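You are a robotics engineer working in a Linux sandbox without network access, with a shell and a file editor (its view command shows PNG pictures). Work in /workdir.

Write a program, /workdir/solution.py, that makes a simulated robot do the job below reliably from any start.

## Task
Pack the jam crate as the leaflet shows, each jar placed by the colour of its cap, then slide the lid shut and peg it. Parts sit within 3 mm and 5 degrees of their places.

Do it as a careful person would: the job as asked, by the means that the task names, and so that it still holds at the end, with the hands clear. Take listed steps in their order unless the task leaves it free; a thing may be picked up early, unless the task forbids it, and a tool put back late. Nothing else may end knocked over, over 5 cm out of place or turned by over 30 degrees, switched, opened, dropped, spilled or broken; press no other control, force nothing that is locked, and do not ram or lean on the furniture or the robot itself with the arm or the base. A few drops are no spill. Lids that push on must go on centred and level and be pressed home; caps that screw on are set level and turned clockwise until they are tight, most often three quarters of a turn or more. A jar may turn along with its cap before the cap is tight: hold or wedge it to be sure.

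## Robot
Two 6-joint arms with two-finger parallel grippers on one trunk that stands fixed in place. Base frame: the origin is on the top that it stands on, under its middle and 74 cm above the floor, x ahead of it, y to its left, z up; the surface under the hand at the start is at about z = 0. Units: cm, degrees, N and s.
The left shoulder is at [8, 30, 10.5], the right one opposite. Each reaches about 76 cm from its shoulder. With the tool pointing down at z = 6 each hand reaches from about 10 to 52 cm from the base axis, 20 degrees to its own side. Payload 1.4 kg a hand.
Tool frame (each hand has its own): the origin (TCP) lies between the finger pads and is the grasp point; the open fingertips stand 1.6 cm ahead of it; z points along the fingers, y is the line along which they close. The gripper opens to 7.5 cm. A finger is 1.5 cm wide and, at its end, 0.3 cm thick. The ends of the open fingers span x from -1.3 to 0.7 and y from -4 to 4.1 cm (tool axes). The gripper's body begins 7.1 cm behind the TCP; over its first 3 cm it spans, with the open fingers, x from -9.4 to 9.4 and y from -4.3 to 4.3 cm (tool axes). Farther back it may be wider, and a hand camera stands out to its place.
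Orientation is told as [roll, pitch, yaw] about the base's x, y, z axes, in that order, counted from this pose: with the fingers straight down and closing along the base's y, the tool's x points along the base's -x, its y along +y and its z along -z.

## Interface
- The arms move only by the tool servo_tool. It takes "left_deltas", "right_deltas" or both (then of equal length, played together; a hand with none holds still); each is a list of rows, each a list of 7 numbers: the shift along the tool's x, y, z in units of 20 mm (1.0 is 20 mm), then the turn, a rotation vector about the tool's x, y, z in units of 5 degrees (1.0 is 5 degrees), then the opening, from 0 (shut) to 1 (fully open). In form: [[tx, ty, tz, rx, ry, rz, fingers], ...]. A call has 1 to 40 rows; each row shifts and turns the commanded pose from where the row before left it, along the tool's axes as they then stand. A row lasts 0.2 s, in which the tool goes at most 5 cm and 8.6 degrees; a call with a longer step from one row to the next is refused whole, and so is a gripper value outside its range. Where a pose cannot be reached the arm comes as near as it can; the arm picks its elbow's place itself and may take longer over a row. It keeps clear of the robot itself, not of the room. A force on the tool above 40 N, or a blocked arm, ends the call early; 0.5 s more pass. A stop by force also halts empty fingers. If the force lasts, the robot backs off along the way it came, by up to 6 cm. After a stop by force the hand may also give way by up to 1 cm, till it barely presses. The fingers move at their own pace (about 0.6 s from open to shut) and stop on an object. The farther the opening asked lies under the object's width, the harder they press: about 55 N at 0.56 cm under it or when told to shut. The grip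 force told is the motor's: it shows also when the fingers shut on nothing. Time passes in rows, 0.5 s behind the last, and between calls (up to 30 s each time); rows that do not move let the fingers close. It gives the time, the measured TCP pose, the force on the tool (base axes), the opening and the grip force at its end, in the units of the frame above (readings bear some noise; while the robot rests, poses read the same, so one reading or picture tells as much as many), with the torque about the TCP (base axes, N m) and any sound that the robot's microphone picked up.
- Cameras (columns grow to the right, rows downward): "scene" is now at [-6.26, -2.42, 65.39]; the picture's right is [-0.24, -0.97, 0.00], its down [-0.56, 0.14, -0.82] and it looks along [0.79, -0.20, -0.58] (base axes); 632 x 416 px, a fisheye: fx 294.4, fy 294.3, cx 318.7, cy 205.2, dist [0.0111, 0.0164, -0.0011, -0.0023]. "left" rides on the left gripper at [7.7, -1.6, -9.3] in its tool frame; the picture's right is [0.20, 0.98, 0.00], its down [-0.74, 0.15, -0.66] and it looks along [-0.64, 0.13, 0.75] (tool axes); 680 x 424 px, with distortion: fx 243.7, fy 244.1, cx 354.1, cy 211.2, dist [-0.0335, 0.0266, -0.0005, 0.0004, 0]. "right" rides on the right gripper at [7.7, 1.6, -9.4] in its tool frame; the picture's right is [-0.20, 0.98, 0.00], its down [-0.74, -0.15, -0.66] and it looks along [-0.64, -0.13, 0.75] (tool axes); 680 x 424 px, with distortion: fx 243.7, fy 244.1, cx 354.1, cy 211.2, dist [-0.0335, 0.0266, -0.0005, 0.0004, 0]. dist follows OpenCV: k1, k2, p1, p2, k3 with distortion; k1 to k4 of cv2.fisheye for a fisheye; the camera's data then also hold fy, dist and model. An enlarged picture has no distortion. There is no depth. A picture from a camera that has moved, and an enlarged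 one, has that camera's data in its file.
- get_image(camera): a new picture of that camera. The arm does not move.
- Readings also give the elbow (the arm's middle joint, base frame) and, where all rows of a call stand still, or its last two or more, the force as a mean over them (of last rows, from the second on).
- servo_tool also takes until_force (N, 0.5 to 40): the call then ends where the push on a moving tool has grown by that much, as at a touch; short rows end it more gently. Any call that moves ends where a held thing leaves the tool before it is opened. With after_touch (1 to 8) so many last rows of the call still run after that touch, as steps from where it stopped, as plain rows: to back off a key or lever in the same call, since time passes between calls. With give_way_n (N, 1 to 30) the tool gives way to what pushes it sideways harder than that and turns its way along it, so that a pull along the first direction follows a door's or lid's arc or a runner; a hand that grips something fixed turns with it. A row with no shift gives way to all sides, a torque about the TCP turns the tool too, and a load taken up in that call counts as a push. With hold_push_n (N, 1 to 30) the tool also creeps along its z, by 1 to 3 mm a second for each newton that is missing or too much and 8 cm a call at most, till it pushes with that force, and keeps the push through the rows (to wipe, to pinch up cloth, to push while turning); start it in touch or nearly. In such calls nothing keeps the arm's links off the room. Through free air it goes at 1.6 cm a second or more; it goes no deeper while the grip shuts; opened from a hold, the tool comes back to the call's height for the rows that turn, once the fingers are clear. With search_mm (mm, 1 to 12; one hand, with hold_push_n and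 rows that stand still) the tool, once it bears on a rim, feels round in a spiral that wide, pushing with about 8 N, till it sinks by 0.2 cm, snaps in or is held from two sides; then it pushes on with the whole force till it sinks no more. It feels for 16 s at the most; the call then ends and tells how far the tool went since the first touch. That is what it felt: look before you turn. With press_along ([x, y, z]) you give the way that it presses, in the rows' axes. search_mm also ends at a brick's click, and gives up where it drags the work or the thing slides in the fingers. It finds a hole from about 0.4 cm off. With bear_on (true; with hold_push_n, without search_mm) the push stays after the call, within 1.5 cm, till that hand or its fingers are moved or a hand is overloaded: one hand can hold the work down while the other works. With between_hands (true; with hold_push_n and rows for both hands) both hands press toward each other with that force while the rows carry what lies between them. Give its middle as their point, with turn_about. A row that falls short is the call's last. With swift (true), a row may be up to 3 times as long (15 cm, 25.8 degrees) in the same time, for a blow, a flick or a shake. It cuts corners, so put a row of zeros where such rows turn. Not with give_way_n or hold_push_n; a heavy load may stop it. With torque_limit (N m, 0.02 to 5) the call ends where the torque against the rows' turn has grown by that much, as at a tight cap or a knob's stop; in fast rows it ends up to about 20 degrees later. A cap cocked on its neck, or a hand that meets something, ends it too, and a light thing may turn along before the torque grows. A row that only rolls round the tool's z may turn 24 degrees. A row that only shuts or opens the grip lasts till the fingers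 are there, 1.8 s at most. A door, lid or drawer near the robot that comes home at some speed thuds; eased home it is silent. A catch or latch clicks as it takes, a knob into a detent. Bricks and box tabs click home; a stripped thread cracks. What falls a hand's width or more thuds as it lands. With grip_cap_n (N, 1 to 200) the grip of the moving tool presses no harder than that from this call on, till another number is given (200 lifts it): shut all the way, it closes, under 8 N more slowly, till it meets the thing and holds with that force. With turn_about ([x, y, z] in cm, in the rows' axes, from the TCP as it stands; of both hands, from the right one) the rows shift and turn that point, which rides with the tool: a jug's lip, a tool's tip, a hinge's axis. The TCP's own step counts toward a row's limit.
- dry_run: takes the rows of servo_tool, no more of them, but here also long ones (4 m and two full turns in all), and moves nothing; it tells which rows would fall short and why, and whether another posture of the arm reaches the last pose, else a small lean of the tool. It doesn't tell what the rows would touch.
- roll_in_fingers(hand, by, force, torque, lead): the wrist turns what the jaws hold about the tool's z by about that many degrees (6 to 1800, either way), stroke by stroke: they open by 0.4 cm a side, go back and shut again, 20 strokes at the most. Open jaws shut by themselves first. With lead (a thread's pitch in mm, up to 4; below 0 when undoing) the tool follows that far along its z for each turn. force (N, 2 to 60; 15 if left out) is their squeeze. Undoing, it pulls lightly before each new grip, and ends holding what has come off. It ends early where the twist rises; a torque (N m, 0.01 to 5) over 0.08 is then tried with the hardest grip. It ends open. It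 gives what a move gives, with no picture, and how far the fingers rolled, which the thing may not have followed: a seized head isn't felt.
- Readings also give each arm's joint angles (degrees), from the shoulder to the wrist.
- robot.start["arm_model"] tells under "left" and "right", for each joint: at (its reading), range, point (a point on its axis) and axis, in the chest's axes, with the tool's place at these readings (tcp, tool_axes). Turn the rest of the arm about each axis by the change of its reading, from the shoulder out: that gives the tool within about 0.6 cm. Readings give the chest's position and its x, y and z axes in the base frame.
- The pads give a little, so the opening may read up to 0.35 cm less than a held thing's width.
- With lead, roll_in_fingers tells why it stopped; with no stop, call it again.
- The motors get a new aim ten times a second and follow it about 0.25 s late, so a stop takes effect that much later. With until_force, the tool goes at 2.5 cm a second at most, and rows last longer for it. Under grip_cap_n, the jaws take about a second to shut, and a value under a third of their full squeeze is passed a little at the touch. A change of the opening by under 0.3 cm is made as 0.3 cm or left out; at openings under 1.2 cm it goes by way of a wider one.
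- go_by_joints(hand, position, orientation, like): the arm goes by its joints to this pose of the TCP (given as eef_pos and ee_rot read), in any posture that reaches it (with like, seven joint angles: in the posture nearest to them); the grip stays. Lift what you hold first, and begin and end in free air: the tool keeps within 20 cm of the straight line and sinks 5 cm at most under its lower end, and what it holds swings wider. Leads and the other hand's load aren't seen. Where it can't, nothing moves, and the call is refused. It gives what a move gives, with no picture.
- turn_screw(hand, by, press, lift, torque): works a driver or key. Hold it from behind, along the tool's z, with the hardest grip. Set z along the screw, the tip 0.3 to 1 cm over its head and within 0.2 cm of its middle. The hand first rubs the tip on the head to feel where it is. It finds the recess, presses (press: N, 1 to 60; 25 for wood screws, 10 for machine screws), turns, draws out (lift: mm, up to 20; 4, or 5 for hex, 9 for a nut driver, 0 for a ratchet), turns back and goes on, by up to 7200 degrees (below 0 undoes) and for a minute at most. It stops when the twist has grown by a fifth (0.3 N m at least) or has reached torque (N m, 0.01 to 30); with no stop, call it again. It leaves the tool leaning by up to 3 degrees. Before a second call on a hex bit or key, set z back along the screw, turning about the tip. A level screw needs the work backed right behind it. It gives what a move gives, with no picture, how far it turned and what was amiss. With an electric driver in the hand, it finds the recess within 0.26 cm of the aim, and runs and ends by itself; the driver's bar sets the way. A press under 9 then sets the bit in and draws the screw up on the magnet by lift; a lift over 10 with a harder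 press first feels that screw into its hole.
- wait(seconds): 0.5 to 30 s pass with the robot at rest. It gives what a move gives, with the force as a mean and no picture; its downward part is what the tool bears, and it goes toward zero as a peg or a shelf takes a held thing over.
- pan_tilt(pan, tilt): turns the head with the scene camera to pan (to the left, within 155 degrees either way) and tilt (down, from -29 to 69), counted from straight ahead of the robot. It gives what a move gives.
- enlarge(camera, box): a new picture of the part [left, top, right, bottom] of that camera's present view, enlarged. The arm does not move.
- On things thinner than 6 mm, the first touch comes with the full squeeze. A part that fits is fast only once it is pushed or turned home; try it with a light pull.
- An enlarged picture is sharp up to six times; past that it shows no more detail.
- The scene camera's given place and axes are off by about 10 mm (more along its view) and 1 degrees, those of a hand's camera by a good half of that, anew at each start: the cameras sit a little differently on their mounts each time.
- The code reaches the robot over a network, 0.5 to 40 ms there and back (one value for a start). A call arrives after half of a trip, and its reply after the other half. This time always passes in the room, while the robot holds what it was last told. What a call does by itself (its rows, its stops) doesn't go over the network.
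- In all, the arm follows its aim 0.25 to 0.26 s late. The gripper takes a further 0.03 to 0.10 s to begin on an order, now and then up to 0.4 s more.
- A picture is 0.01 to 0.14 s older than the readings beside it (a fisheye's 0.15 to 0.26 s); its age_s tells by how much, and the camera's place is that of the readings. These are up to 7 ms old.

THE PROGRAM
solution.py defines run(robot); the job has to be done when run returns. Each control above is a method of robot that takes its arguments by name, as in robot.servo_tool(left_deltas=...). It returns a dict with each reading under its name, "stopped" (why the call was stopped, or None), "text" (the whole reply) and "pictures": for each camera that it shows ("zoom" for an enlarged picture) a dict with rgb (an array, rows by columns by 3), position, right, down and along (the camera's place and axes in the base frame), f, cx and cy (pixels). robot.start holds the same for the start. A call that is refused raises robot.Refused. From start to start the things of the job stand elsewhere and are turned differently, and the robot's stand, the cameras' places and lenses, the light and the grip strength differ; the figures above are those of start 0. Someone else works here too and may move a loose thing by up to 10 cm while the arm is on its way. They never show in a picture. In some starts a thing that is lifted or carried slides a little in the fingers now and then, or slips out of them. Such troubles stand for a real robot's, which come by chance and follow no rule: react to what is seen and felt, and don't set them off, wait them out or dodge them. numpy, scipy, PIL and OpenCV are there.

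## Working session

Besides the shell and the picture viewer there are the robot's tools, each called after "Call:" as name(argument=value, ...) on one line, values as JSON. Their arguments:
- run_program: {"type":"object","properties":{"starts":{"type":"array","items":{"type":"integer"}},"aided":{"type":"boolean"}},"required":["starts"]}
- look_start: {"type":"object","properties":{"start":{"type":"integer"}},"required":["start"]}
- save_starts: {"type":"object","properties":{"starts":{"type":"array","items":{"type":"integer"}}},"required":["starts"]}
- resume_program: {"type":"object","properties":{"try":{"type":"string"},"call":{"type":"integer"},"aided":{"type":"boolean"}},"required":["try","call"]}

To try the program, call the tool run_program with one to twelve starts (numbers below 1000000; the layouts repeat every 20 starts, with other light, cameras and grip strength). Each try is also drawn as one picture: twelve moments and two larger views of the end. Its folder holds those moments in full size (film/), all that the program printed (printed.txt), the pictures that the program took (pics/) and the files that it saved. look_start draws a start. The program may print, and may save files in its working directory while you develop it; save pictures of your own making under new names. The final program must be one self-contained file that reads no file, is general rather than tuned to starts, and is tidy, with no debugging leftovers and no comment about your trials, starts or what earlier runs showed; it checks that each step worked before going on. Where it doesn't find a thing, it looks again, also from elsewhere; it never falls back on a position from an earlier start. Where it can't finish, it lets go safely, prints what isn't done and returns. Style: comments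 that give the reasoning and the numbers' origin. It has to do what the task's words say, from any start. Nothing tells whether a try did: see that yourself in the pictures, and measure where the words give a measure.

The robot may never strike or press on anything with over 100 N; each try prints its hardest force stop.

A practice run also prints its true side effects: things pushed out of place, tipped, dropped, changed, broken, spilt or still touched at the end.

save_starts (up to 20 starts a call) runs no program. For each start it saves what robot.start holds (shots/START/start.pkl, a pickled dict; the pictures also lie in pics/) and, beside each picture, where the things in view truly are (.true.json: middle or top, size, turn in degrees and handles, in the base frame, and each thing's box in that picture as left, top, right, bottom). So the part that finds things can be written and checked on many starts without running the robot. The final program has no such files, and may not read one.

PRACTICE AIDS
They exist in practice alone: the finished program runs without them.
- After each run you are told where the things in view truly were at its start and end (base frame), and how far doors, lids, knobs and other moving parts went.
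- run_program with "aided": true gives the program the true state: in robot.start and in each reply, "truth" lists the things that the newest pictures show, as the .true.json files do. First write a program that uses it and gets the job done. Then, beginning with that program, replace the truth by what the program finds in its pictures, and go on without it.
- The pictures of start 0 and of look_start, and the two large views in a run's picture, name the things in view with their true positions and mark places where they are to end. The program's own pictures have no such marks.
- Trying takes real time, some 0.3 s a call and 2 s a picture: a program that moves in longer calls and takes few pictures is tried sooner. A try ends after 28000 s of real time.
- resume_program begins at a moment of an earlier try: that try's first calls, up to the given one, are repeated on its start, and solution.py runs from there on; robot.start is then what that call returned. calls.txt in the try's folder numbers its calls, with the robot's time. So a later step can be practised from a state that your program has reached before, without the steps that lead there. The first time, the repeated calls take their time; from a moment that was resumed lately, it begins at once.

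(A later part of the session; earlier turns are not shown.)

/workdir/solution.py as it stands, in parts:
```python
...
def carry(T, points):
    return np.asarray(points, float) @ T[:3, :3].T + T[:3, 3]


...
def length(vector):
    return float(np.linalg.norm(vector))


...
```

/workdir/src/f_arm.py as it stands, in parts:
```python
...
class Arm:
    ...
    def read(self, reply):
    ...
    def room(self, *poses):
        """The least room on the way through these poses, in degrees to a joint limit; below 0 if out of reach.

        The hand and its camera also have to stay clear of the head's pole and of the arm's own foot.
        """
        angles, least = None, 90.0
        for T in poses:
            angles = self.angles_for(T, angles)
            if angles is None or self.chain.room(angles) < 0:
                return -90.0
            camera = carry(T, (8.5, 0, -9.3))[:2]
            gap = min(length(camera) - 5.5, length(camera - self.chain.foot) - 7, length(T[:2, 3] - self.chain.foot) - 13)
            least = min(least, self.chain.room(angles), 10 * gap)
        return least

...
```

```bash
cd /workdir && cat src/h_job.py
```

```text
# ---------------------------------------------------------------- the job

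# The leaflet's cells, as (cell along the crate from its closed end, side): with the open end
# to the right, red, yellow and purple go into the far row and then green, orange and blue into the near one.
CELLS = {"red": (-1, 1), "yellow": (0, 1), "purple": (1, 1), "green": (-1, -1), "orange": (0, -1), "blue": (1, -1)}
CAP_HUES = {"red": 4, "yellow": 47, "purple": 275, "green": 121, "orange": 29, "blue": 218}

UPRIGHT = np.array([1.0, 1.0, 0.03, 0.1, 0.1, 3.0])  # sigmas of a thing that stands about where it is thought
WORK_YAW = -90.0  # the crate is packed with its open end toward the parts tray, where the lid has room
CLEAR_Z = 10.2  # carried things pass at this height, over the crate's rim and the jars


class Lost(Trouble):
    """A thing is not where it was believed to be."""


class Part(Thing):
    """A thing to be fitted: by which arm, how it is gripped and where it belongs in the crate."""

    def __init__(self, belief, name, shape, arm, grip, width, opening, place, holder=None):
        super().__init__(belief, name, shape)
        self.arm, self.grip, self.width, self.opening = arm, grip, width, opening
        self.place, self.holder, self.fitted = place, holder, False
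        self.round = bool(shape.drums)
        self.radius = float(np.abs(shape.corners[:, :2]).max())


def grip_pose(x, tip_z, lean, heading=180.0):
    """The tool in a thing's frame, with the middle of its fingertips at x and tip_z."""
    T = tool_pose((x, 0, tip_z), heading, lean)
    return T @ pose((-0.15, 0, -1.6))


class Job:
    def __init__(self, robot):
        belief = self.belief = Belief()
        self.head = Head(robot, belief)
        self.right, self.left = right, left = Arm(robot, belief, "right"), Arm(robot, belief, "left")
        self.crate = Thing(belief, "crate", crate_shape())
        self.parts_tray = Thing(belief, "parts tray", tray_shape(14, 13.5, 2.2))
        self.jar_tray = Thing(belief, "jar tray", tray_shape(9, 13.5, 1.6))
        self.long = Part(belief, "long divider", divider_shape(9, (-NOTCH_X, NOTCH_X), 2.6, DIVIDER_TALL), right,
                         grip_pose(0, DIVIDER_TALL - 2.0, 15), DIVIDER_THICK, 2.4,
                         flat(0, 0, FLOOR), flat(0, 10.5, TRAY_FLOOR))
        # A short divider is gripped off its middle, where the long one will cross it.
        self.shorts = [Part(belief, f"short divider {n + 1}", divider_shape(5.95, (0,), 0, 2.6), right,
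                            grip_pose(2.1, DIVIDER_TALL - 1.8, 20), DIVIDER_THICK, 2.0,
                            flat(side * NOTCH_X, 0, FLOOR, -90), flat(side * 6.8, 5.0, TRAY_FLOOR))
                       for n, side in enumerate((-1, 1))]
        self.jars = [Part(belief, f"{colour} jar", jar_shape(), left, grip_pose(0, JAR_TALL - 1.1, 20, 0),
                          2 * CAP_RADIUS, 6.6, flat(along * CELL_X, side * CELL_Y, FLOOR, 90))
                     for colour, (along, side) in CELLS.items()]
        self.lid = Part(belief, "lid", lid_shape(), right, grip_pose(1.8, LID_THICK + 0.45, 15), 1.56, 4.0,
                        flat(CRATE_X - LID_X, 0, SILL + 0.02), flat(-2.2, -5.5, 1.8))
        self.peg = Part(belief, "peg", peg_shape(), right, grip_pose(0, PEG_TALL - 1.25, 15), 2 * HEAD_RADIUS, 4.0,
                        flat(PEG_X, 0, SILL + LID_THICK - HEAD_FOOT), flat(10.8, -6.0, TRAY_FLOOR))
        self.kit = [self.long, *self.shorts, self.lid, self.peg]
        self.things = [self.crate, self.parts_tray, self.jar_tray, *self.kit, *self.jars]
        for arm in (right, left):
            arm.fingers.shape = finger_shape(arm.gap)
            self.match(arm.fingers, arm.camera, Picture(robot.start["pictures"][arm.side]))

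    # ------------------------------------------------------------ looking

    def screens(self, camera, thing):
        others = [t for t in self.things + [self.right.fingers, self.left.fingers]
                  if t is not thing and t.rest is not None and t.shape is not None]
        return [(t.shape, t.seen_from(camera), 0.1 if t.name == "fingers" else 0.03) for t in others]

    def fit(self, thing, camera, picture, leeway=(0,) * 6):
        return Fit(thing, camera, picture, self.screens(camera, thing), leeway)

    def match(self, thing, camera, picture, leeway=(0,) * 6):
        """Correct the belief by how a thing shows in a picture. Tells whether it was seen."""
        fit = self.fit(thing, camera, picture, leeway)
        if fit.count < 12 or fit.share < 0.62 or fit.oddness > 35:
            return False
        fit.accept()
        return True

    def see(self, arm, *needed, aids=()):
        """Take a picture with a hand's camera; aids are further things that help to place that camera."""
        picture = arm.look()
        for other in (self.right, self.left):
            other.fingers.shape = finger_shape(other.gap)
        for thing in aids:
            self.match(thing, arm.camera, picture)
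        for thing in needed:
            if not self.match(thing, arm.camera, picture):
                raise Lost(f"the {thing.name} is not where it should be")

    def park(self, arm):
        arm.swing(arm.eased(tool_pose((25, 39 if arm is self.left else -39, 17), 0, 10)))

    def find(self, thing, overview, z, area, yaws):
        """Search an area in the head's overview, then make sure in a close picture."""
        guesses = []
        for T in sweep(overview, self.head.camera.pose(), thing.shape, z, area, yaws, 4):
            thing.put(None, T, UPRIGHT)
            guesses.append((self.fit(thing, self.head.camera, overview).share, T))
        T = max(guesses, key=lambda guess: guess[0])[1]
        picture = self.head.look(T[:2, 3], 3 + np.linalg.norm(thing.shape.corners[:, :2], axis=1).max())
        shares = []
        for flip in (0, 180):
            thing.put(None, T @ flat(0, 0, 0, flip), UPRIGHT)
            shares.append(self.fit(thing, self.head.camera, picture).share)
        thing.put(None, T @ flat(0, 0, 0, 180 * int(np.argmax(shares))), UPRIGHT)
        if not self.match(thing, self.head.camera, picture):
            thing.rest = None
            raise Lost(f"the {thing.name} is not to be seen")
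        return picture

    def survey(self):
        """With both hands out of the way, find everything from the head."""
        self.park(self.right)
        self.park(self.left)
        self.head.turn_to(0, 58)
        overview = self.head.look((32, 0), 45)
        self.find(self.crate, overview, 0, (18, 42, -12, 18), range(0, 360, 5))
        rim = self.parts_tray.shape
        self.parts_tray.shape = joined([(rim, np.eye(4))] + [(part.shape, part.holder) for part in self.kit])
        try:
            picture = self.find(self.parts_tray, overview, 0, (20, 44, -40, -10), range(0, 360, 4))
        finally:
            self.parts_tray.shape = rim
        for part in self.kit:
            part.put(self.parts_tray, part.holder, [0.12, 0.08, 0.03, 0.5, 0.1, 0.5])
        for part in self.kit:
            self.match(part, self.head.camera, picture)
        self.find(self.jar_tray, overview, 0, (20, 44, 12, 38), range(0, 180, 4))
        self.find_jars(self.head.look(self.jar_tray.pose()[:2, 3], 20), self.jars)

    def find_jars(self, picture, jars):
        """Find all jar-like outlines and give each jar the one whose cap has its colour."""
        camera, probe = self.head.camera, jars[0]
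        x, y = self.jar_tray.pose()[:2, 3]
        cap = np.array([point for radius in (0.5, 1.2, 1.8, 2.2) for point in ring(radius, JAR_TALL, count=12)])
        for jar in jars:
            jar.rest = None
        spots = []
        for T in sweep(picture, camera.pose(), probe.shape, TRAY_FLOOR, (x - 18, x + 18, y - 18, y + 18), [0], 16):
            probe.put(None, T, [0.5, 0.5, 0.03, 0.1, 0.1, 0.01])
            fit = self.fit(probe, camera, picture)
            spots.append((T, fit.share, colour_at(picture, carry(fit.pose, cap))))
        probe.rest = None
        costs = np.array([[abs(wrap(hue - CAP_HUES[jar.name.split()[0]])) / 25 + 4 * (1 - share) + 5 * max(0, 0.45 - vivid)
                           for _, share, (hue, vivid, _) in spots] for jar in jars])
        for row, column in zip(*linear_sum_assignment(costs)):
            if costs[row, column] > 2.2:
                raise Lost(f"the {jars[row].name} is not to be seen")
            jars[row].put(None, spots[column][0], [0.6, 0.6, 0.03, 0.1, 0.1, 0.01])
        for jar in jars:
            self.match(jar, camera, picture)

    # ------------------------------------------------------------ bringing the crate round

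    def work_place(self):
        """Where the crate can turn freely between the trays, near enough for both hands."""
        def free(point):
            gaps = [length(point) - 5.5]
            for thing in self.things:
                if thing is not self.crate and thing.parent is None and thing.rest is not None:
                    local = carry(inverse(thing.pose()), (*point, 0))[:2]
                    gaps.append(length(np.maximum(np.abs(local) - np.abs(thing.shape.corners[:, :2]).max(0), 0)))
            return min(gaps) - np.hypot(CRATE_X, CRATE_Y)
        points = [np.array([x, y]) for x in np.arange(22, 27, 0.5) for y in np.arange(-5, 9, 0.25)]
        return max(points, key=lambda point: min(free(point), 1.5) - 0.05 * length(point - (23, 2.5)))

    def drag_plan(self, place):
        """The arm, the grip on a wall and the crate's poses that bring it farthest toward its work pose."""
        start = self.crate.pose()
        yaw, spin = yaw_of(start), wrap(WORK_YAW - yaw_of(start))
        wall_y, wall_x = (CRATE_Y + INNER_Y) / 2, (CRATE_X + INNER_X) / 2
        walls = [flat(0, wall_y), flat(0, -wall_y), flat(-wall_x, 0, 0, 90)]
        for share in (1, 0.6, 0.3, 0):
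            steps = int(np.ceil(abs(share * spin) / 20))
            poses = [flat(*start[:2, 3], 0, yaw), flat(*place, 0, yaw)]
            poses += [flat(*place, 0, yaw + share * spin * (k + 1) / steps) for k in range(steps)]
            plans = []
            for arm in (self.right, self.left):
                for wall in walls:
                    for heading in (0, 180):
                        grip = wall @ grip_pose(0, RIM - 2.6, 12, heading)
                        tools = [pose((0, 0, 4)) @ poses[0] @ grip] + [T @ grip for T in poses] + [pose((0, 0, 4)) @ poses[-1] @ grip]
                        plans.append((arm.room(*tools), arm, grip, poses))
            best = max(plans, key=lambda plan: plan[0])
            if best[0] > 4:
                return best[1:]
        raise Trouble("no grip on the crate is in reach")

    def bring_crate(self):
        for _ in range(4):
            place = self.work_place()
            now = self.crate.pose()
            if length(now[:2, 3] - place) < 1.5 and abs(wrap(yaw_of(now) - WORK_YAW)) < 4:
                return
            arm, grip, poses = self.drag_plan(place)
            self.view_crate(arm)
            arm.set_gap(3.2)
            arm.swing(arm.eased(pose((0, 0, 7)) @ self.crate.pose() @ grip))
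            self.see(arm, self.crate)
            arm.go(arm.eased(pose((0, 0, 3.8)) @ self.crate.pose() @ grip))
            self.see(arm, self.crate)
            arm.go(self.crate.pose() @ grip, pace=1.0)
            arm.set_gap(0)
            if not 0.6 < arm.gap < 1.7:
                raise Lost("the fingers missed the crate's wall")
            self.crate.hang_on(arm)
            arm.go(*[T @ grip for T in poses[1:]], pace=1.2, learn=False)
            now = self.crate.pose()
            self.crate.put(None, flat(*now[:2, 3], 0, yaw_of(now)), UPRIGHT * [0.5, 0.5, 1, 1, 1, 1])
            arm.set_gap(3.2)
            arm.go(arm.eased(pose((0, 0, 4)) @ arm.pose()), arm.eased(pose((0, 0, 7)) @ arm.pose()))
            self.see(arm, self.crate)
            self.view_crate(arm)
            self.park(arm)
        raise Trouble("the crate does not come round")

    def view_crate(self, arm):
        """Look at the whole crate from the arm's own side."""
        centre = self.crate.pose()[:3, 3]
        heading = arm.chain.bearing(centre)
        arm.opening = 1.0
        arm.swing(arm.eased(flat(*centre[:2], 0, heading) @ tool_pose((-7, 0, 18), 0, 15)))
        self.see(arm, self.crate)
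```

```bash
cd /workdir && cat src/i_steps.py e3.py debug.py
```

```text
    # ------------------------------------------------------------ picking up

    def aids_for(self, part):
        """Large things near a part, which tell where the camera is before the part itself is sought."""
        if part in self.jars:
            return [self.jar_tray] + [jar for jar in self.jars if jar is not part and not jar.fitted]
        return [self.parts_tray] + [other for other in (self.lid,) if other is not part and not other.fitted]

    def approach(self, part, T):
        """The tool's poses for a part at T: a first look from 8 cm, a second just over it, and the grip."""
        grip = T @ part.grip
        return [part.arm.eased(pose((0, 0, 8.5)) @ grip), pose((0, 0, 3.0)) @ grip, grip]

    def choose_grip(self, part):
        """Turn a symmetrical part's frame so that its grip lies best in reach."""
        def merit(spin):
            try:
                return min(part.arm.room(*self.approach(part, part.pose() @ flat(0, 0, 0, spin))[::-1][:2]), 15) - abs(spin) / 100
            except Trouble:
                return -180
        spins = (0,) if part is self.lid else (0, 180) if "divider" in part.name else range(-160, 181, 20)
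        part.respin(max(spins, key=merit))

    def pick(self, part):
        arm = part.arm
        self.choose_grip(part)
        arm.opening = part.opening / FULL_GAP
        arm.swing(self.approach(part, part.pose())[0])
        self.see(arm, part, aids=self.aids_for(part))
        arm.go(self.approach(part, part.pose())[1])
        self.see(arm, part)
        arm.go(part.pose() @ part.grip, pace=0.8)
        arm.settle(part.pose() @ part.grip, 0.15)
        self.see(arm, part)
        arm.set_gap(0)
        if abs(arm.gap - part.width + 0.1) > 0.25 + 0.03 * part.width:
            raise Lost(f"the fingers missed the {part.name}")
        self.take_in_hand(part)
        arm.go(pose((0, 0, 2.6)) @ arm.pose(), pace=0.8, learn=False)
        foot = part.pose()[:3, 3]
        rise = pose((0, 0, CLEAR_Z - foot[2]))
        arm.go(arm.eased(rise @ arm.pose(), carry(rise, foot), part.radius))
        self.see(arm, part)

    def take_in_hand(self, part):
        """The shut fingers centre a part and lay it flat against their pads."""
        arm = part.arm
        arm.held = part
        part.hang_on(arm)
        part.loosen([0.04, 0.3, 0.04, 2.0, 0.4, 0.01 if part.round else 2.0])
        middle = carry(part.grip, (0, 0, 1.0))
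        part.assume(arm, lambda T: (carry(T, middle)[1], T[1, 2], 0 if part.round else T[1, 0]), (0.04, 0.01, 0.006))

    # ------------------------------------------------------------ putting in

    def tool_for(self, part, offset):
        """The tool's pose that has the held part at its place, moved by offset (six numbers, the crate's axes)."""
        T = pose(part.place[:3, 3] + offset[:3], turn(offset[3:]) @ part.place[:3, :3])
        return self.crate.pose() @ T @ inverse(part.seen_from(part.arm))

    def offset(self, part):
        """How far a part is from its place: a shift and a turn in the crate's axes."""
        T = part.seen_from(self.crate)
        return np.r_[T[:3, 3] - part.place[:3, 3], turn_of(T[:3, :3] @ part.place[:3, :3].T)]

    def hover(self, part, offset):
        T = self.tool_for(part, np.array(offset, float))
        return part.arm.eased(T, (T @ part.seen_from(part.arm))[:3, 3], part.radius)

    def bring(self, part):
        """Carry a part over its place, stopping short of it where the camera has all the crate in view."""
        arm = part.arm
        over = self.hover(part, (0, 0, CLEAR_Z - part.place[2, 3], 0, 0, 0))
        arm.swing(pose(2.5 * over[:3, 0] * [1, 1, 0]) @ over, pace=2.2)
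        self.see(arm, part, self.crate)

    def line_up(self, part, height, tolerance, shift=(0, 0)):
        """Hold a part over its place till it looks to be within tolerance of the way down."""
        arm, goal = part.arm, np.array([*shift, height, 0, 0, 0])
        arm.go(self.hover(part, goal), pace=0.8)
        self.see(arm, part, self.crate)
        arm.settle(self.hover(part, goal), tolerance, part.radius)

    def sink(self, part, height, sway, shift=(0, 0)):
        """Lower a part past an edge at this height over its place; if it catches, rub it about on that edge.

        The arm is a spring of 2 N per mm, so aiming 7 mm beyond the edge presses with 14 N at most.
        """
        arm = part.arm
        goal = np.array([*shift, height - 0.7, 0, 0, 0])
        arm.go(self.tool_for(part, goal), pace=0.4, learn=False)
        for size in (0.6, 1.0, 1.0, 1.4, 1.8, None):
            now = self.offset(part)
            if now[2] + part.radius * np.radians(length(now[3:5])) / 2 < height - 0.33:
                return
            if size is None:
                raise Trouble(f"the {part.name} does not go in")
            goal[2] = max(height - 0.7, now[2] - 0.45)
            phases = np.linspace(0, 2 * np.pi, 31)[1:]
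            rubs = [goal + size * np.array([sway[0] * np.sin(2 * a), sway[1] * np.sin(3 * a), 0, 0, 0, sway[2] * np.sin(a)])
                    for a in phases]
            arm.follow(arm.path_to([self.tool_for(part, rub) for rub in rubs]))
            goal[2] = height - 0.7
            arm.go(self.tool_for(part, goal), pace=0.4, learn=False)

    def seat(self, part, shift=(0, 0)):
        """Set a part down on its place with a light push."""
        part.arm.go(self.tool_for(part, np.array([*shift, -0.25, 0, 0, 0])), pace=0.6, learn=False)
        if self.offset(part)[2] > 0.3:
            raise Trouble(f"the {part.name} does not go down")

    def let_go(self, part, gap):
        arm = part.arm
        arm.set_gap(gap)
        arm.held = None
        part.put(self.crate, part.place, [0.15, 0.15, 0.1, 0.5, 0.5, 0.01 if part.round else 0.7])
        self.crate.loosen([0.1, 0.1, 0, 0, 0, 0.5])
        arm.go(pose((0, 0, 2.5)) @ arm.pose(), pace=0.8, learn=False)
        T = arm.pose()
        arm.go(arm.eased(pose((0, 0, 16 - T[2, 3]) + 2.5 * T[:3, 0] * [1, 1, 0]) @ T))
        self.see(arm, self.crate, part)
        part.fitted = True

    def fit_divider(self, part):
        self.pick(part)
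        self.bring(part)
        is_long = part is self.long
        self.line_up(part, RIM - FLOOR + 0.6, 0.15)
        self.peek()
        self.sink(part, (SILL if is_long else RIM) - FLOOR - 0.3, (0.2, 0.2, 0))
        edge = GUIDE_TOP - FLOOR if is_long else DIVIDER_TALL
        self.crate.loosen([0.1, 0.1, 0, 0, 0, 0.5])
        self.line_up(part, edge + 0.45, 0.08)
        self.peek()
        self.sink(part, edge, (0, 0.25, 1.3) if is_long else (0.25, 0.1, 0))
        self.sink(part, DIVIDER_TALL / 2, (0.1, 0.25, 0))
        self.seat(part)
        self.let_go(part, part.opening)

    def peek(self):
        self.head.look(self.crate.pose()[:2, 3], 13)

    def fit_jar(self, part):
        self.pick(part)
        self.bring(part)
        # At the closed end the wall reaches higher than the finger beside it has room for.
        shift = (0.12 if part.place[0, 3] < -1 else 0, 0)
        self.line_up(part, RIM - FLOOR + 0.6, 0.15, shift)
        self.sink(part, RIM - FLOOR - 0.3, (0.2, 0.2, 0), shift)
        self.line_up(part, DIVIDER_TALL + 0.5, 0.12, shift)
        self.sink(part, DIVIDER_TALL - 0.2, (0.25, 0.25, 0), shift)
        self.seat(part, shift)
        self.let_go(part, part.width + 0.5)

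def run(robot):
    j=Job(robot); j.survey(); j.bring_crate()
    for p in (j.long,*j.shorts): j.fit_divider(p)
    j.park(j.right); j.view_crate(j.left)
    for p in j.jars: j.fit_jar(p)


# ---- development aids
import pickle, time as _time, os as _os
np.set_printoptions(precision=2, suppress=True, linewidth=200)
LOGF = open('log.txt', 'w')
def log(*a): print(*a, file=LOGF, flush=True)
class Spy:
    last_truth = None
    def __init__(s, robot): s._r, s.n, s.start, s.Refused, s.truth, s.replies, s.t = robot, 0, robot.start, robot.Refused, {}, [], 0
    def __getattr__(s, name):
        def call(**kw):
            r = getattr(s._r, name)(**kw); s.n += 1; s.t = r.get('time', s.t)
            if r.get('stopped'): log(s.n, 'STOPPED', r['stopped'])
            extra = [l for l in r['text'].split('\n') if any(w in l for w in ('sound', 'heard', 'thud', 'click', 'out of reach', 'microphone'))]
            if extra: log(s.n, 'TEXT', extra)
            if 'pictures' in r and r['pictures']: s.last_truth = r.get('truth')
            s.replies.append((name, {k: v for k, v in r.items() if k != 'pictures'}))
            return r
        return call
NAMES = {'crate': 'jam crate', 'red jar': 'strawberry', 'yellow jar': 'quince', 'purple jar': 'plum', 'green jar': 'gooseberry', 'orange jar': 'apricot', 'blue jar': 'blueberry', 'lid': 'sliding lid', 'peg': 'lid peg', 'long divider': 'long div', 'short divider 1': 'short div', 'short divider 2': 'short div'}
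def true_of(thing):
    tr = getattr(SPY, 'last_truth', None)
    if isinstance(tr, dict): tr = tr.get('things')
    c = [t for t in (tr or []) if NAMES.get(thing.name, '?') in t['name'] and 'leaflet' not in t['name']]
    mid = carry(thing.pose(), (thing.shape.corners.min(0) + thing.shape.corners.max(0)) / 2)
    return min(c, key=lambda t: length(np.array(t['centre']) - mid), default=None), mid
_Fit_init, _Fit_accept = Fit.__init__, Fit.accept
DRAWN = {}
def _init(self, thing, camera, picture, screens, leeway=(0,) * 6, **kw):
    t = _time.time(); _Fit_init(self, thing, camera, picture, screens, leeway, **kw)
    log(f'{SPY.n:4d} fit {thing.name:16s} share {self.share:.2f} n {self.count:3d} odd {self.oddness:5.1f} shift', self.shift, f'{_time.time() - t:.1f}s')
    self._pic, self._screens = picture, screens
def _accept(self):
    _Fit_accept(self); p = self._pic
    if not hasattr(p, 'drawn'): p.drawn = cv2.resize(p.rgb[:, :, ::-1].copy(), None, fx=1.5, fy=1.5, interpolation=cv2.INTER_CUBIC); p.number = SPY.n
    P, _, _ = self.thing.shape.samples(p, self.pose, 4, self._screens)
    for u in (p.pixels(carry(self.pose, P)) + .5) * 1.5 - .5: cv2.circle(p.drawn, (int(round(u[0])), int(round(u[1]))), 1, (255, 255, 0), -1)
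    cv2.imwrite(f'ov_{p.number:03d}.jpg', p.drawn)
    t, mid = true_of(self.thing)
    if t is not None and JOB:
        c, _ = true_of(JOB[0].crate); rel = ''
        if c is not None and self.thing is not JOB[0].crate and JOB[0].crate.rest is not None:
            mine = carry(inverse(JOB[0].crate.pose()), mid); C = flat(*c['centre'][:2], 0, c['yaw'])
            rel = f"in crate {mine} true {carry(inverse(C), t['centre'])} yaw {t.get('yaw')} tilt {t.get('tilt')}"
        log('         ok: world err', mid - t['centre'], f"yaw err {wrap(yaw_of(self.thing.pose()) - (t.get('yaw') or 0), 180):.1f}", rel)
Fit.__init__, Fit.accept = _init, _accept
JOB = []
def _trace(cls, name):
    f = getattr(cls, name)
    def g(self, *a, **k):
        log(f'{SPY.n:4d} t={SPY.t:.0f} >', name, *[getattr(x, 'name', getattr(x, 'side', '')) for x in a]); return f(self, *a, **k)
    setattr(cls, name, g)
for _n in 'survey bring_crate view_crate pick bring line_up fit_divider fit_jar fit_lid fit_peg recover sink seat let_go'.split():
    if hasattr(Job, _n): _trace(Job, _n)
_go = Arm.go
def _g(self, *poses, **k):
    _go(self, *poses, **k); T = self.pose(); W = poses[-1]
    log(f'{SPY.n:4d} go {self.side}', W[:3, 3], 'miss', T[:3, 3] - W[:3, 3], turn_of(T @ inverse(W)), 'F', self.force, 'gap', self.gap)
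Arm.go = _g
_Job_init = Job.__init__
def _ji(self, robot): _Job_init(self, robot); JOB.append(self)
Job.__init__ = _ji
_run = run
def run(robot):
    global SPY
    SPY = Spy(robot); t = _time.time()
    try: _run(SPY)
    finally:
        log('real time', round(_time.time() - t)); pickle.dump(SPY.replies, open('replies.pkl', 'wb'))
```

```bash
cd /workdir && python3 - <<'E'
import re
s=open('src/f_arm.py').read()
old='''            camera = carry(T, (8.5, 0, -9.3))[:2]
            gap = min(length(camera) - 5.5, length(camera - self.chain.foot) - 7, length(T[:2, 3] - self.chain.foot) - 13)
'''
new='''            *camera, height = carry(T, (8.5, 0, -9.3))
            gap = min(length(camera) - 5.5, length(camera - self.chain.foot) - 7 + max(0, height - 21),
                      length(T[:2, 3] - self.chain.foot) - 13)
'''
assert old in s
open('src/f_arm.py','w').write(s.replace(old,new))
E
cat src/*.py e3.py debug.py > solution.py && time python3 mock.py 18; cat mock.py
```

```text
                                                                                                               ~^^^^^^^^^^^^^^^
  File "/workdir/solution.py", line 1192, in pick
    arm.go(arm.eased(rise @ arm.pose(), carry(rise, foot), part.radius))
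           ~~~~~~~~~^^^^^^^^^^^^^^^^^^^^^^^^^^^^^^^^^^^^^^^^^^^^^^^^^^^
  File "/workdir/solution.py", line 764, in eased
    raise Trouble(f"the {self.side} arm does not reach {T[:3, 3].round(1)}")
Trouble: the left arm does not reach [19.  25.  17.5]

layout 18 robot time 229 calls 132 pics 77 cpu 10
"""Kinematic smoke test: perfect arms, fits that confirm the belief. usage: mock.py layouts.."""
import sys,pickle,json,os,traceback,time
import numpy as np
src=open('/workdir/solution.py').read()
os.makedirs('/tmp/mock',exist_ok=True); os.chdir('/tmp/mock')
G={}; exec(compile(src,'/workdir/solution.py','exec'),G); globals().update({k:v for k,v in G.items() if not k.startswith('__')})
def fake_search(sight,spread,**k):
    n=len(sight.samples(np.zeros(6))[0])
    return np.zeros(6),np.linalg.inv(np.linalg.inv(spread)+np.eye(6)*100),(1.0,n)
G['search']=fake_search
def fake_sweep(picture,camera,shape,z,area,yaws,count):
    ext=np.ptp(shape.corners,axis=0)
    if abs(ext[0]-5.4)<.3: return [flat(*t['centre'][:2],z) for t in TR if 'jam jar' in t['name']]
    t=min([t for t in TR if t.get('size') and 'divider' not in t['name']],key=lambda t:abs(np.array(t['size'][:2])-ext[:2]).sum())
    if G['JOB'] and t['name']=='jam crate' and hasattr(G['JOB'][-1],'_crate'): return [G['JOB'][-1]._crate]
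    return [flat(*t['centre'][:2],z,t['yaw'])]
G['sweep']=fake_sweep
HUE=dict(strawberry=4,quince=47,plum=275,gooseberry=121,apricot=29,blueberry=218)
def fake_colour(picture,points):
    p=carry(picture.told,points.mean(0)); J=G['JOB'][-1]
    if abs(p[1])<12:
        j=min(J.jars,key=lambda j:length(j.pose()[:2,3]-p[:2])); return np.array([CAP_HUES[j.name.split()[0]],.8,.7])
    t=min([t for t in TR if 'jam jar' in t['name']],key=lambda t:length(np.array(t['centre'])-p)); return np.array([HUE[t['name'].split()[0]],.8,.7])
G['colour_at']=fake_colour
class Refused(Exception): pass
class Robot:
    Refused=Refused
    def __init__(s,n):
        s.start=pickle.load(open(f'/workdir/shots/{n}/start.pkl','rb')); s.ch={k:Chain(s.start,k) for k in ('left','right')}
        s.q={k:c.rest.copy() for k,c in s.ch.items()}; s.T={k:c.tool for k,c in s.ch.items()}; s.gap=dict(left=7.5,right=7.5); s.t=0; s.calls=0; s.pics=0
        s.scene=json.load(open('/workdir/runs/009_start16/pics/008_scene.json')); s.scene['rgb']=np.zeros((416,632,3),np.uint8)
        s.zoom=json.load(open('/workdir/runs/009_start16/pics/009_zoom.json')); s.zoom['rgb']=np.zeros((632,632,3),np.uint8); s.low=99
    def reply(s):
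        r=dict(stopped=None,text='',time=s.t); s.calls+=1
        for k in s.T:
            r[k+'_eef_pos']=s.T[k][:3,3].tolist(); r[k+'_ee_rot']=Rotation.from_matrix(s.T[k][:3,:3]@DOWN).as_euler('xyz',degrees=True).tolist()
            q=np.zeros(7); q[s.ch[k].real]=s.q[k]; r[k+'_joint angles']=q.tolist(); r[k+'_force']=[0,0,0]; r[k+'_finger_gap']=s.gap[k]; r[k+'_finger_force']=0
        return r
    def to(s,k,T):
        q=s.ch[k].solve(T,s.q[k]); assert q is not None and s.ch[k].room(q)>-.01,('reach',k,T[:3,3],q)
        s.q[k],s.T[k]=q,T
    def servo_tool(s,**kw):
        for k in s.T:
            rows=kw.get(k+'_deltas',[]); assert len(rows)<=40
            for r in rows:
                r=np.array(r); assert length(r[:3])*2<=5.001 and length(r[3:6])*5<=8.6,r
                s.to(k,s.T[k]@nudge(np.r_[r[:3]*2,r[3:6]*5])); s.t+=.2
                w=0
                if G['JOB']:
                    J=G['JOB'][-1]; a=getattr(J,k); tcp=a.pose_at(s.q[k],J.belief.x)[:3,3]
                    if tcp[2]<8.5 and abs(carry(inverse(J.crate.pose()),tcp)[:2]-0).max()>6 and not J.long.fitted and length(tcp[:2]-J.crate.pose()[:2,3])<11: w=1.0
                    for p in J.kit+J.jars:
                        if p.rest is not None and (length((p.pose()@p.grip)[:3,3]-tcp)<(2.5 if 'jar' in p.name else 1.2) or p is a.held): w=p.width
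                s.gap[k]=max(r[6]*7.5,w if s.gap[k]>=w-1e-6 else 0)
        s.t+=.5; return s.reply()
    def go_by_joints(s,hand,position,orientation,**k):
        s.to(hand,pose(position,Rotation.from_euler('xyz',orientation,degrees=True).as_matrix()@DOWN)); return s.reply()
    def pan_tilt(s,**k): return s.reply()
    def wait(s,seconds): s.t+=seconds; return s.reply()
    def get_image(s,camera): s.pics+=1; return dict(text='',pictures={camera:s.scene if camera=='scene' else s.start['pictures'][camera]})
    def enlarge(s,camera,box): s.pics+=1; return dict(text='',pictures={'zoom':s.zoom if camera=='scene' else s.start['pictures'][camera]})
G['Fit'].accept=G['_Fit_accept']
_ai=Arm.__init__
def ai(self,*a): _ai(self,*a); self.lag[:]=0; self.lag_spread*=1e-6
Arm.__init__=ai
for n in map(int,sys.argv[1:]):
    TR=[]
    for f in ('scene','left','right'): TR+=[t for t in json.load(open(f'/workdir/shots/{n}/pics/000_{f}.true.json'))['things'] if not any(t['centre']==u['centre'] for u in TR)]
    G['JOB'].clear(); r=Robot(n); t=time.time()
    try: G['run'](r)
    except Exception: print(''.join(traceback.format_exc().splitlines(True)[-7:]))
    print('layout',n,'robot time',round(r.t),'calls',r.calls,'pics',r.pics,'cpu',round(time.time()-t))
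real	0m10.746s
user	0m12.430s
sys	0m0.152s
```

Call:
run_program(starts=[16], aided=true)

```text
start 16: the program crashed; ended at 158 s after 71 calls; force stops 0; side effects: long divider is still touched; picture: runs/012_start16/film.png
truly, at the start (base frame, cm): jam crate middle [33.0, 1.6, 4.5], turned 85.0 degrees; long divider middle [44.0, -25.0, 3.0], turned -90.0 degrees; short divider middle [38.5, -18.2, 3.0], turned -90.0 degrees; short divider middle [38.5, -31.8, 3.0], turned -90.0 degrees; strawberry jam jar middle [33.0, 21.6, 3.8], turned -125.0 degrees; quince jam jar middle [41.8, 30.4, 3.8], turned -111.0 degrees; plum jam jar middle [24.2, 21.6, 3.8], turned -97.0 degrees; gooseberry jam jar middle [41.8, 21.6, 3.8], turned -83.0 degrees; apricot jam jar middle [24.2, 30.4, 3.8], turned -69.0 degrees; blueberry jam jar middle [33.0, 30.4, 3.8], turned -55.0 degrees; sliding lid middle [28.0, -22.8, 3.0], turned -90.0 degrees; lid peg middle [27.5, -35.8, 2.3], turned -90.0 degrees; green tray middle [33.0, 26.0, 0.8], turned -90.0 degrees; green tray middle [33.5, -25.0, 1.1], turned -90.0 degrees; yellow t-shirt middle [43.7, 53.6, 3.4], its own corners (two of the hem, then the upper outer ends) [[43.7, 46.7, 0.2], [43.7, 52.4, 0.1], [53.0, 56.5, 0.1], [35.5, 47.7, 0.5]], the middle of its top edge [44.2, 62.7, 0.2], 21% lying open; jam crate leaflet middle [59.1, 8.2, 13.3], turned -89.0 degrees
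truly, at the end (base frame, cm): jam crate middle [22.5, 3.4, 4.5], turned -88.0 degrees; long divider middle [22.7, 4.0, 11.2], turned -88.0 degrees; short divider middle [38.5, -18.2, 3.0], turned -90.0 degrees; short divider middle [38.5, -31.8, 3.0], turned -90.0 degrees; strawberry jam jar middle [33.0, 21.6, 3.8], turned -125.0 degrees; quince jam jar middle [41.8, 30.4, 3.8], turned -111.0 degrees; plum jam jar middle [24.2, 21.6, 3.8], turned -97.0 degrees; gooseberry jam jar middle [41.8, 21.6, 3.8], turned -83.0 degrees; apricot jam jar middle [24.2, 30.4, 3.8], turned -69.0 degrees; blueberry jam jar middle [33.0, 30.4, 3.8], turned -55.0 degrees; sliding lid middle [28.0, -22.8, 3.0], turned -90.0 degrees; lid peg middle [27.5, -35.8, 2.3], turned -90.0 degrees; green tray middle [33.0, 26.0, 0.8], turned -90.0 degrees; yellow t-shirt middle [43.7, 53.6, 3.4], its own corners (two of the hem, then the upper outer ends) [[43.7, 46.7, 0.2], [43.7, 52.4, 0.1], [53.0, 56.5, 0.1], [35.5, 47.7, 0.5]], the middle of its top edge [44.2, 62.7, 0.2], 21% lying open; green tray middle [33.5, -25.0, 1.1], turned -90.0 degrees; jam crate leaflet middle [59.1, 8.2, 13.3], turned -89.0 degrees
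Traceback (most recent call last):
  File "solution.py", line 1377, in run
    try: _run(SPY)
         ~~~~^^^^^
  File "solution.py", line 1307, in run
    for p in (j.long,*j.shorts): j.fit_divider(p)
                                 ~~~~~~~~~~~~~^^^
  File "solution.py", line 1361, in g
    log(f'{SPY.n:4d} t={SPY.t:.0f} >', name, *[getattr(x, 'name', getattr(x, 'side', '')) for x in a]); return f(self, *a, **k)
                                                                                                               ~^^^^^^^^^^^^^^^
  File "solution.py", line 1280, in fit_divider
    self.sink(part, (SILL if is_long else RIM) - FLOOR - 0.3, (0.2, 0.2, 0))
    ~~~~~~~~~^^^^^^^^^^^^^^^^^^^^^^^^^^^^^^^^^^^^^^^^^^^^^^^^^^^^^^^^^^^^^^^
  File "solution.py", line 1361, in g
    log(f'{SPY.n:4d} t={SPY.t:.0f} >', name, *[getattr(x, 'name', getattr(x, 'side', '')) for x in a]); return f(self, *a, **k)
                                                                                                               ~^^^^^^^^^^^^^^^
  File "solution.py", line 1247, in sink
    raise Trouble(f"the {part.name} does not go in")
<run_path>.Trouble: the long divider does not go in
```

```bash
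cd /workdir && cut -c1-200 runs/012_start16/log.txt; ls runs/012_start16
```

```text
   0 fit fingers          share 0.98 n  87 odd   4.7 shift [-0.77 -0.45 -0.05  0.12 -0.2   0.06] 0.2s
   0 fit fingers          share 1.00 n  95 odd   2.2 shift [ 0.49  0.01 -0.32 -0.29 -0.09  0.14] 0.2s
   0 t=0 > survey
   8 fit crate            share 0.92 n 284 odd   9.6 shift [ 0.34  2.26  3.25 -0.2  -0.36 -0.33] 0.2s
   8 fit crate            share 0.89 n 284 odd  11.7 shift [ 0.9  -1.85  2.87  0.41  1.16  0.13] 0.2s
   8 fit crate            share 0.89 n 283 odd  14.0 shift [-1.07 -2.52  2.87  0.45  1.23 -4.81] 0.2s
   8 fit crate            share 0.89 n 283 odd  14.7 shift [-2.87 -1.93  2.88  0.45  1.27 -4.78] 0.2s
   9 fit crate            share 0.98 n 1032 odd   9.6 shift [ 0.29  2.31  3.2  -0.03 -0.36 -0.41] 0.5s
   9 fit crate            share 0.86 n 1025 odd   7.6 shift [-0.04 -2.06  2.89  0.23  0.01 -0.64] 0.3s
   9 fit crate            share 0.98 n 1032 odd   9.6 shift [ 0.29  2.31  3.2  -0.03 -0.36 -0.41] 0.3s
         ok: world err [ 1.06 -0.92 -0.01] yaw err -0.4 
   9 fit parts tray       share 0.91 n 495 odd  19.1 shift [ 0.04 -0.12  0.33 -0.8   0.17  1.52] 0.3s
   9 fit parts tray       share 0.90 n 496 odd  19.3 shift [-2.35 -0.19  0.33 -0.72  0.07  1.48] 0.3s
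   9 fit parts tray       share 0.90 n 499 odd  21.7 shift [ 3.01 -0.82  0.34 -0.72  0.04 -2.54] 0.3s
   9 fit parts tray       share 0.92 n 495 odd  15.6 shift [-0.73  1.75  0.17 -0.47  0.37  5.5 ] 0.3s
  10 fit parts tray       share 0.82 n 1159 odd   7.5 shift [-0.55  2.03  0.13 -0.19 -0.21  5.01] 0.6s
  10 fit parts tray       share 0.37 n 1255 odd   4.8 shift [ 0.63 -1.4  -0.11  0.   -0.15  5.19] 0.5s
  10 fit parts tray       share 0.82 n 1159 odd   7.5 shift [-0.55  2.03  0.13 -0.19 -0.21  5.01] 0.5s
  10 fit long divider     share 0.95 n 123 odd   0.1 shift [ 0.    0.    0.01  0.02 -0.04 -0.03] 0.1s
         ok: world err [-0.08 -1.34 -0.01] yaw err -1.5 in crate [-25.6  -13.04   3.01] true [-25.54 -13.28   3.  ] yaw -90.0 tilt 0
  10 fit short divider 1  share 0.93 n 120 odd   0.8 shift [-0.01 -0.04  0.07  0.11 -0.09 -0.04] 0.1s
         ok: world err [ 0.1 -1.2 -0. ] yaw err -1.5 in crate [-19.24  -7.04   3.01] true [-19.25  -7.2    3.  ] yaw -90.0 tilt 0
  10 fit short divider 2  share 0.95 n  96 odd   0.5 shift [ 0.04  0.04 -0.03  0.04  0.08  0.16] 0.1s
         ok: world err [-0.24 -1.2   0.  ] yaw err -1.4 in crate [-32.81  -8.1    3.03] true [-32.79  -8.39   3.  ] yaw -90.0 tilt 0
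  10 fit lid              share 0.95 n 339 odd   1.7 shift [ 0.05  0.06 -0.1  -0.1  -0.14 -0.04] 0.2s
         ok: world err [-0.01 -0.91 -0.05] yaw err -1.5 in crate [-24.65   3.08   2.98] true [-24.74   2.85   3.  ] yaw -90.0 tilt 0
  10 fit peg              share 0.88 n  44 odd   0.2 shift [ 0.03  0.01  0.02 -0.03  0.04  0.  ] 0.1s
         ok: world err [-0.33 -0.92  0.12] yaw err -1.5 in crate [-37.68   2.56   2.46] true [-37.74   2.22   2.3 ] yaw -90.0 tilt 0
  10 fit jar tray         share 0.79 n 156 odd   4.8 shift [-0.8  -0.26  0.21 -0.18 -0.2   0.6 ] 0.1s
  10 fit jar tray         share 0.71 n 153 odd   0.7 shift [ 0.19  0.6  -0.01 -0.08 -0.07 -0.78] 0.2s
  10 fit jar tray         share 0.70 n 131 odd   0.7 shift [-0.05  0.32  0.09  0.06  0.   -0.43] 0.2s
  10 fit jar tray         share 0.65 n 153 odd   5.2 shift [ 0.34 -1.06 -0.22 -0.21  0.22 -0.29] 0.2s
  11 fit jar tray         share 0.65 n 436 odd   2.3 shift [-0.03 -0.29 -0.15 -0.14  0.11  0.78] 0.4s
  11 fit jar tray         share 0.67 n 436 odd   2.1 shift [ 0.03  0.29 -0.15  0.11 -0.1   0.81] 0.2s
  11 fit jar tray         share 0.67 n 436 odd   2.1 shift [ 0.03  0.29 -0.15  0.11 -0.1   0.81] 0.3s
  12 fit red jar          share 0.94 n 150 odd   1.8 shift [ 0.05  0.04  0.11  0.1  -0.12 -0.07] 0.2s
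  12 fit red jar          share 0.97 n 178 odd   6.6 shift [-0.2  -0.17  0.21  0.32 -0.04  0.02] 0.2s
  12 fit red jar          share 0.96 n 161 odd   3.8 shift [ 0.02 -0.18  0.15  0.17 -0.15 -0.07] 0.1s
  12 fit red jar          share 0.95 n 148 odd   0.3 shift [-0.09  0.25  0.    0.06 -0.04  0.1 ] 0.2s
  12 fit red jar          share 0.98 n 174 odd   9.3 shift [ 0.15 -0.01  0.26  0.29 -0.03 -0.12] 0.1s
  12 fit red jar          share 0.93 n 161 odd   5.1 shift [-0.32  0.31  0.06  0.38 -0.03  0.16] 0.1s
  12 fit red jar          share 0.53 n 168 odd   0.5 shift [ 0.18  0.28 -0.01  0.06 -0.06 -0.  ] 0.1s
  12 fit red jar          share 0.58 n 153 odd   1.2 shift [-0.63 -0.26 -0.04 -0.05 -0.02  0.1 ] 0.2s
  12 fit red jar          share 0.57 n 166 odd   0.8 shift [ 0.08 -0.04 -0.08 -0.07 -0.04  0.03] 0.1s
  12 fit red jar          share 0.58 n 152 odd   0.8 shift [-0.    0.41 -0.05 -0.07 -0.01  0.11] 0.1s
  12 fit red jar          share 0.60 n 155 odd   0.5 shift [ 0.07  0.03  0.06 -0.02  0.04 -0.03] 0.2s
  12 fit red jar          share 0.58 n 144 odd   0.5 shift [-0.3  -0.1   0.04  0.05  0.05 -0.02] 0.2s
  12 fit red jar          share 0.39 n 153 odd   0.2 shift [-0.24  0.18 -0.01 -0.05  0.02  0.1 ] 0.2s
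  12 fit red jar          share 0.58 n 174 odd   2.0 shift [-0.03  0.26 -0.1  -0.15 -0.12  0.07] 0.1s
  12 fit red jar          share 0.95 n 148 odd   7.9 shift [ 1.69  0.85  0.02  0.08 -0.03 -0.08] 0.2s
  12 fit red jar          share 0.56 n 154 odd  13.5 shift [-1.45  2.23 -0.02 -0.09 -0.02  0.72] 0.2s
  12 fit red jar          share 0.96 n 161 odd   4.0 shift [ 0.02 -0.18  0.15  0.16 -0.16 -0.07] 0.2s
         ok: world err [ 1.   -0.92  0.05] yaw err -55.0 in crate [20.05  1.51  3.82] true [19.92  1.74  3.8 ] yaw -125.0 tilt 0
  12 fit yellow jar       share 0.97 n 142 odd   3.2 shift [-0.08  0.06  0.15  0.18 -0.08 -0.03] 0.2s
         ok: world err [ 1.17 -1.15  0.05] yaw err -69.0 in crate [29.53 -6.55  3.83] true [29.46 -6.26  3.8 ] yaw -111.0 tilt 0
  12 fit purple jar       share 0.98 n 174 odd   9.0 shift [ 0.07 -0.01  0.25  0.26  0.01 -0.03] 0.2s
         ok: world err [ 0.92 -0.78  0.05] yaw err -83.0 in crate [19.35 10.31  3.83] true [19.16 10.51  3.8 ] yaw -97.0 tilt 0
  12 fit green jar        share 0.97 n 141 odd   0.8 shift [-0.28  0.23  0.03  0.04 -0.1   0.08] 0.2s
         ok: world err [ 0.95 -1.25  0.05] yaw err 83.0 in crate [20.72 -7.22  3.84] true [20.69 -7.02  3.8 ] yaw -83.0 tilt 0
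  12 fit orange jar       share 0.96 n 181 odd   4.3 shift [-0.27 -0.23  0.15  0.24  0.    0.04] 0.2s
         ok: world err [ 1.21 -0.77  0.05] yaw err 69.0 in crate [28.15 11.02  3.84] true [27.92 11.28  3.8 ] yaw -69.0 tilt 0
  12 fit blue jar         share 0.95 n 162 odd   3.8 shift [-0.37  0.26  0.    0.3  -0.01  0.03] 0.2s
         ok: world err [ 1.23 -1.02  0.05] yaw err 55.0 in crate [28.84  2.28  3.85] true [28.69  2.51  3.8 ] yaw -55.0 tilt 0
  12 t=10 > bring_crate
  12 t=10 > view_crate right
  14 fit crate            share 0.88 n 430 odd   4.0 shift [-0.55 -0.09 -0.72 -0.16  3.33  2.53] 0.4s
         ok: world err [ 0.58 -1.11 -0.01] yaw err -0.8 
  17 fit crate            share 0.86 n 537 odd   4.5 shift [ 0.13 -0.09  0.67  0.16 -0.19  0.06] 0.4s
         ok: world err [ 0.65 -1.05 -0.01] yaw err -0.8 
  18 go right [40.15 -0.29 11.76] miss [ 0.   -0.02  0.16] [ 0.2  -0.06 -0.01] F [-0.3  0.4  0.5] gap 3.22
  19 fit crate            share 0.82 n 583 odd   5.5 shift [0.17 0.05 0.1  0.12 0.12 0.02] 0.5s
         ok: world err [ 0.67 -1.02 -0.01] yaw err -0.8 
  20 go right [40.18 -0.27  7.96] miss [-0.13  0.07  0.08] [ 0.11 -0.02  0.03] F [6.  4.4 3.8] gap 3.22
  22 go right [20.54 -3.83  7.97] miss [ 0.36  0.19 -0.21] [-0.07 -0.47  0.54] F [ 2.9  3.1 -0.4] gap 0.98
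  24 go right [20.84 -3.74 14.9 ] miss [ 0.12  0.08 -0.06] [ 0.19 -0.07 -0.05] F [-2.2 -6.  -3.2] gap 3.18
  25 fit crate            share 0.86 n 521 odd   0.9 shift [ 0.03  0.06  0.07  0.23 -0.31  0.55] 0.4s
         ok: world err [ 0.66 -0.84 -0.01] yaw err -1.4 
  25 t=53 > view_crate right
  27 fit crate            share 0.95 n 431 odd   0.2 shift [ 0.01  0.04  0.03  0.11 -0.01 -0.05] 0.5s
         ok: world err [ 0.66 -0.82 -0.01] yaw err -1.4 
  28 t=63 > view_crate left
  30 fit crate            share 0.92 n 436 odd   4.5 shift [-0.87  0.33  0.15 -0.86 -0.02  3.55] 0.4s
         ok: world err [ 0.6  -0.82 -0.01] yaw err -1.3 
  33 fit crate            share 0.89 n 502 odd   5.3 shift [ 0.05  0.25 -0.24 -0.18 -0.07  0.31] 0.4s
         ok: world err [ 0.56 -0.78 -0.01] yaw err -1.3 
  34 go left [25.14  8.57 11.77] miss [ 0.04  0.1  -0.04] [ 0.14  0.18 -0.02] F [ 1.5 -3.3  2.2] gap 3.15
  35 fit crate            share 0.88 n 582 odd   1.8 shift [ 0.04 -0.03 -0.02 -0.02  0.27 -0.03] 0.4s
         ok: world err [ 0.56 -0.78 -0.01] yaw err -1.2 
  36 go left [25.14  8.57  7.97] miss [-0.06 -0.09  0.03] [ 0.1   0.01 -0.17] F [ 1.5 -0.9  3.9] gap 3.15
  38 go left [29.55  2.44  7.97] miss [-0.11  0.32 -0.03] [0.39 0.09 0.61] F [-3.1  4.9 -2.5] gap 0.98
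  40 go left [29.53  2.84 14.93] miss [ 0.05 -0.04  0.17] [-0.39 -0.21 -0.26] F [-3.2  4.4 -3.5] gap 3.18
  41 fit crate            share 0.96 n 502 odd   0.3 shift [-0.26  0.06 -0.03 -0.09  0.04  0.2 ] 0.5s
         ok: world err [ 0.49 -0.77 -0.02] yaw err -1.1 
  41 t=84 > view_crate left
  43 fit crate            share 0.92 n 444 odd   1.2 shift [-0.02  0.15  0.09  0.09  0.04  0.05] 0.4s
         ok: world err [ 0.59 -0.76 -0.01] yaw err -1.1 
  44 t=92 > fit_divider long divider
  44 t=92 > pick long divider
  46 fit parts tray       share 0.92 n 202 odd  12.8 shift [ 0.04  0.25 -0.57 -0.26  0.07  0.21] 0.3s
  46 fit lid              share 0.79 n 192 odd  88.6 shift [ 0.08 -0.29  0.51 -0.04  0.73  0.08] 0.2s
  46 fit long divider     share 0.95 n 117 odd  20.0 shift [-0.19 -0.27  0.11 -0.17 -0.21  0.35] 0.2s
         ok: world err [ 0.08 -1.08  0.02] yaw err -1.0 in crate [29.02 20.63  3.02] true [29.13 20.5   3.  ] yaw -90.0 tilt 0
  47 go right [ 44.09 -26.35   8.2 ] miss [ 0.02  0.05 -0.  ] [ 0.03 -0.31  0.39] F [ 0.2 -0.8  2.2] gap 2.38
  48 fit long divider     share 0.92 n 150 odd   2.3 shift [-0.03  0.09  0.07  0.16 -0.27  0.06] 0.3s
         ok: world err [ 0.08 -1.08  0.02] yaw err -1.0 in crate [29.02 20.65  3.02] true [29.13 20.5   3.  ] yaw -90.0 tilt 0
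  49 go right [ 44.09 -26.35   5.21] miss [-0.09 -0.02 -0.18] [-0.15  0.03 -0.09] F [-6.1 -2.2 -0.4] gap 2.38
  50 go right [ 44.09 -26.35   5.21] miss [-0.03 -0.04 -0.04] [0.14 0.01 0.12] F [ 4.8  0.5 -0.5] gap 2.38
  51 fit long divider     share 0.90 n 171 odd   7.1 shift [ 0.23  0.02  0.21  0.29  0.02 -0.01] 0.3s
         ok: world err [ 0.06 -1.1   0.03] yaw err -1.0 in crate [29.03 20.59  3.03] true [29.13 20.5   3.  ] yaw -90.0 tilt 0
  53 go right [ 44.04 -26.17   7.59] miss [ 0.05 -0.03 -0.45] [-0.1   0.46 -0.08] F [-0.1  0.2 -3.4] gap 0.21
  54 go right [ 43.62 -26.25  15.68] miss [ 0.04 -0.12 -0.35] [ 0.03  0.   -0.09] F [-5.3  0.  -5.8] gap 0.21
  55 fit long divider     share 0.91 n 136 odd   4.3 shift [ 0.03 -0.02 -0.07 -0.81 -0.31 -0.12] 0.3s
         ok: world err [ 0.14 -1.29 -0.06] yaw err -2.0 in crate [29.21 20.38 13.34] true [29.12 20.2  13.4 ] yaw -89.0 tilt 5
  55 t=106 > bring long divider
  57 fit long divider     share 0.96 n 137 odd  13.2 shift [-0.02  0.05 -0.02  0.63  0.06  0.24] 0.3s
         ok: world err [ 0.56 -0.88 -0.02] yaw err -1.1 in crate [ 2.41 -0.03 12.77] true [ 2.3  -0.08 12.8 ] yaw -88.0 tilt 1
  57 fit crate            share 0.93 n 547 odd   1.0 shift [0.04 0.05 0.08 0.06 0.08 0.16] 0.3s
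         ok: world err [ 0.57 -0.79 -0.01] yaw err -1.1 
  57 t=112 > line_up long divider  
  58 go right [23.05  2.52 14.19] miss [ 0.    0.01 -0.06] [-0.04  0.11  0.26] F [-2.  -4.6 -2.4] gap 0.21
  59 fit long divider     share 0.97 n 136 odd   6.1 shift [ 0.    0.02  0.01  0.37 -0.01  0.15] 0.3s
         ok: world err [ 0.57 -0.78  0.02] yaw err -0.8 in crate [-0.01 -0.   12.12] true [ 0.   0.  12.1] yaw -88.0 tilt 1
  59 fit crate            share 0.93 n 532 odd   0.6 shift [ 0.04 -0.    0.03  0.01  0.07  0.04] 0.3s
         ok: world err [ 0.57 -0.8  -0.01] yaw err -1.1 
  60 t=114 > sink long divider  
  61 go right [23.05  2.51 11.44] miss [0.05 0.22 1.72] [ 1.98 -0.98  0.1 ] F [2.2 2.8 7.9] gap 0.21
  63 go right [23.05  2.51 11.44] miss [0.08 0.39 1.65] [ 2.09 -1.07  0.08] F [0.9 0.9 9.3] gap 0.21
  65 go right [23.05  2.51 11.44] miss [0.14 0.55 1.66] [ 2.19 -1.07  0.09] F [1.6 1.8 8.3] gap 0.21
  67 go right [23.05  2.51 11.44] miss [0.16 0.55 1.65] [ 2.31 -1.35  0.11] F [1.2 0.3 7. ] gap 0.21
  69 go right [23.05  2.51 11.44] miss [0.15 0.61 1.6 ] [ 2.62 -1.44  0.2 ] F [-0.1 -0.3  7.4] gap 0.21
  71 go right [23.05  2.51 11.44] miss [0.18 0.52 1.66] [ 2.11 -1.36  0.12] F [1.8 2.7 9.4] gap 0.21
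real time 265
calls.txt
film
film.png
log.txt
ov_000.jpg
ov_009.jpg
ov_010.jpg
ov_011.jpg
ov_012.jpg
ov_014.jpg
ov_017.jpg
ov_019.jpg
ov_025.jpg
ov_027.jpg
ov_030.jpg
ov_033.jpg
ov_035.jpg
ov_041.jpg
ov_043.jpg
ov_046.jpg
ov_048.jpg
ov_051.jpg
ov_055.jpg
ov_057.jpg
ov_059.jpg
pics
printed.txt
replies.pkl
solution.py
```

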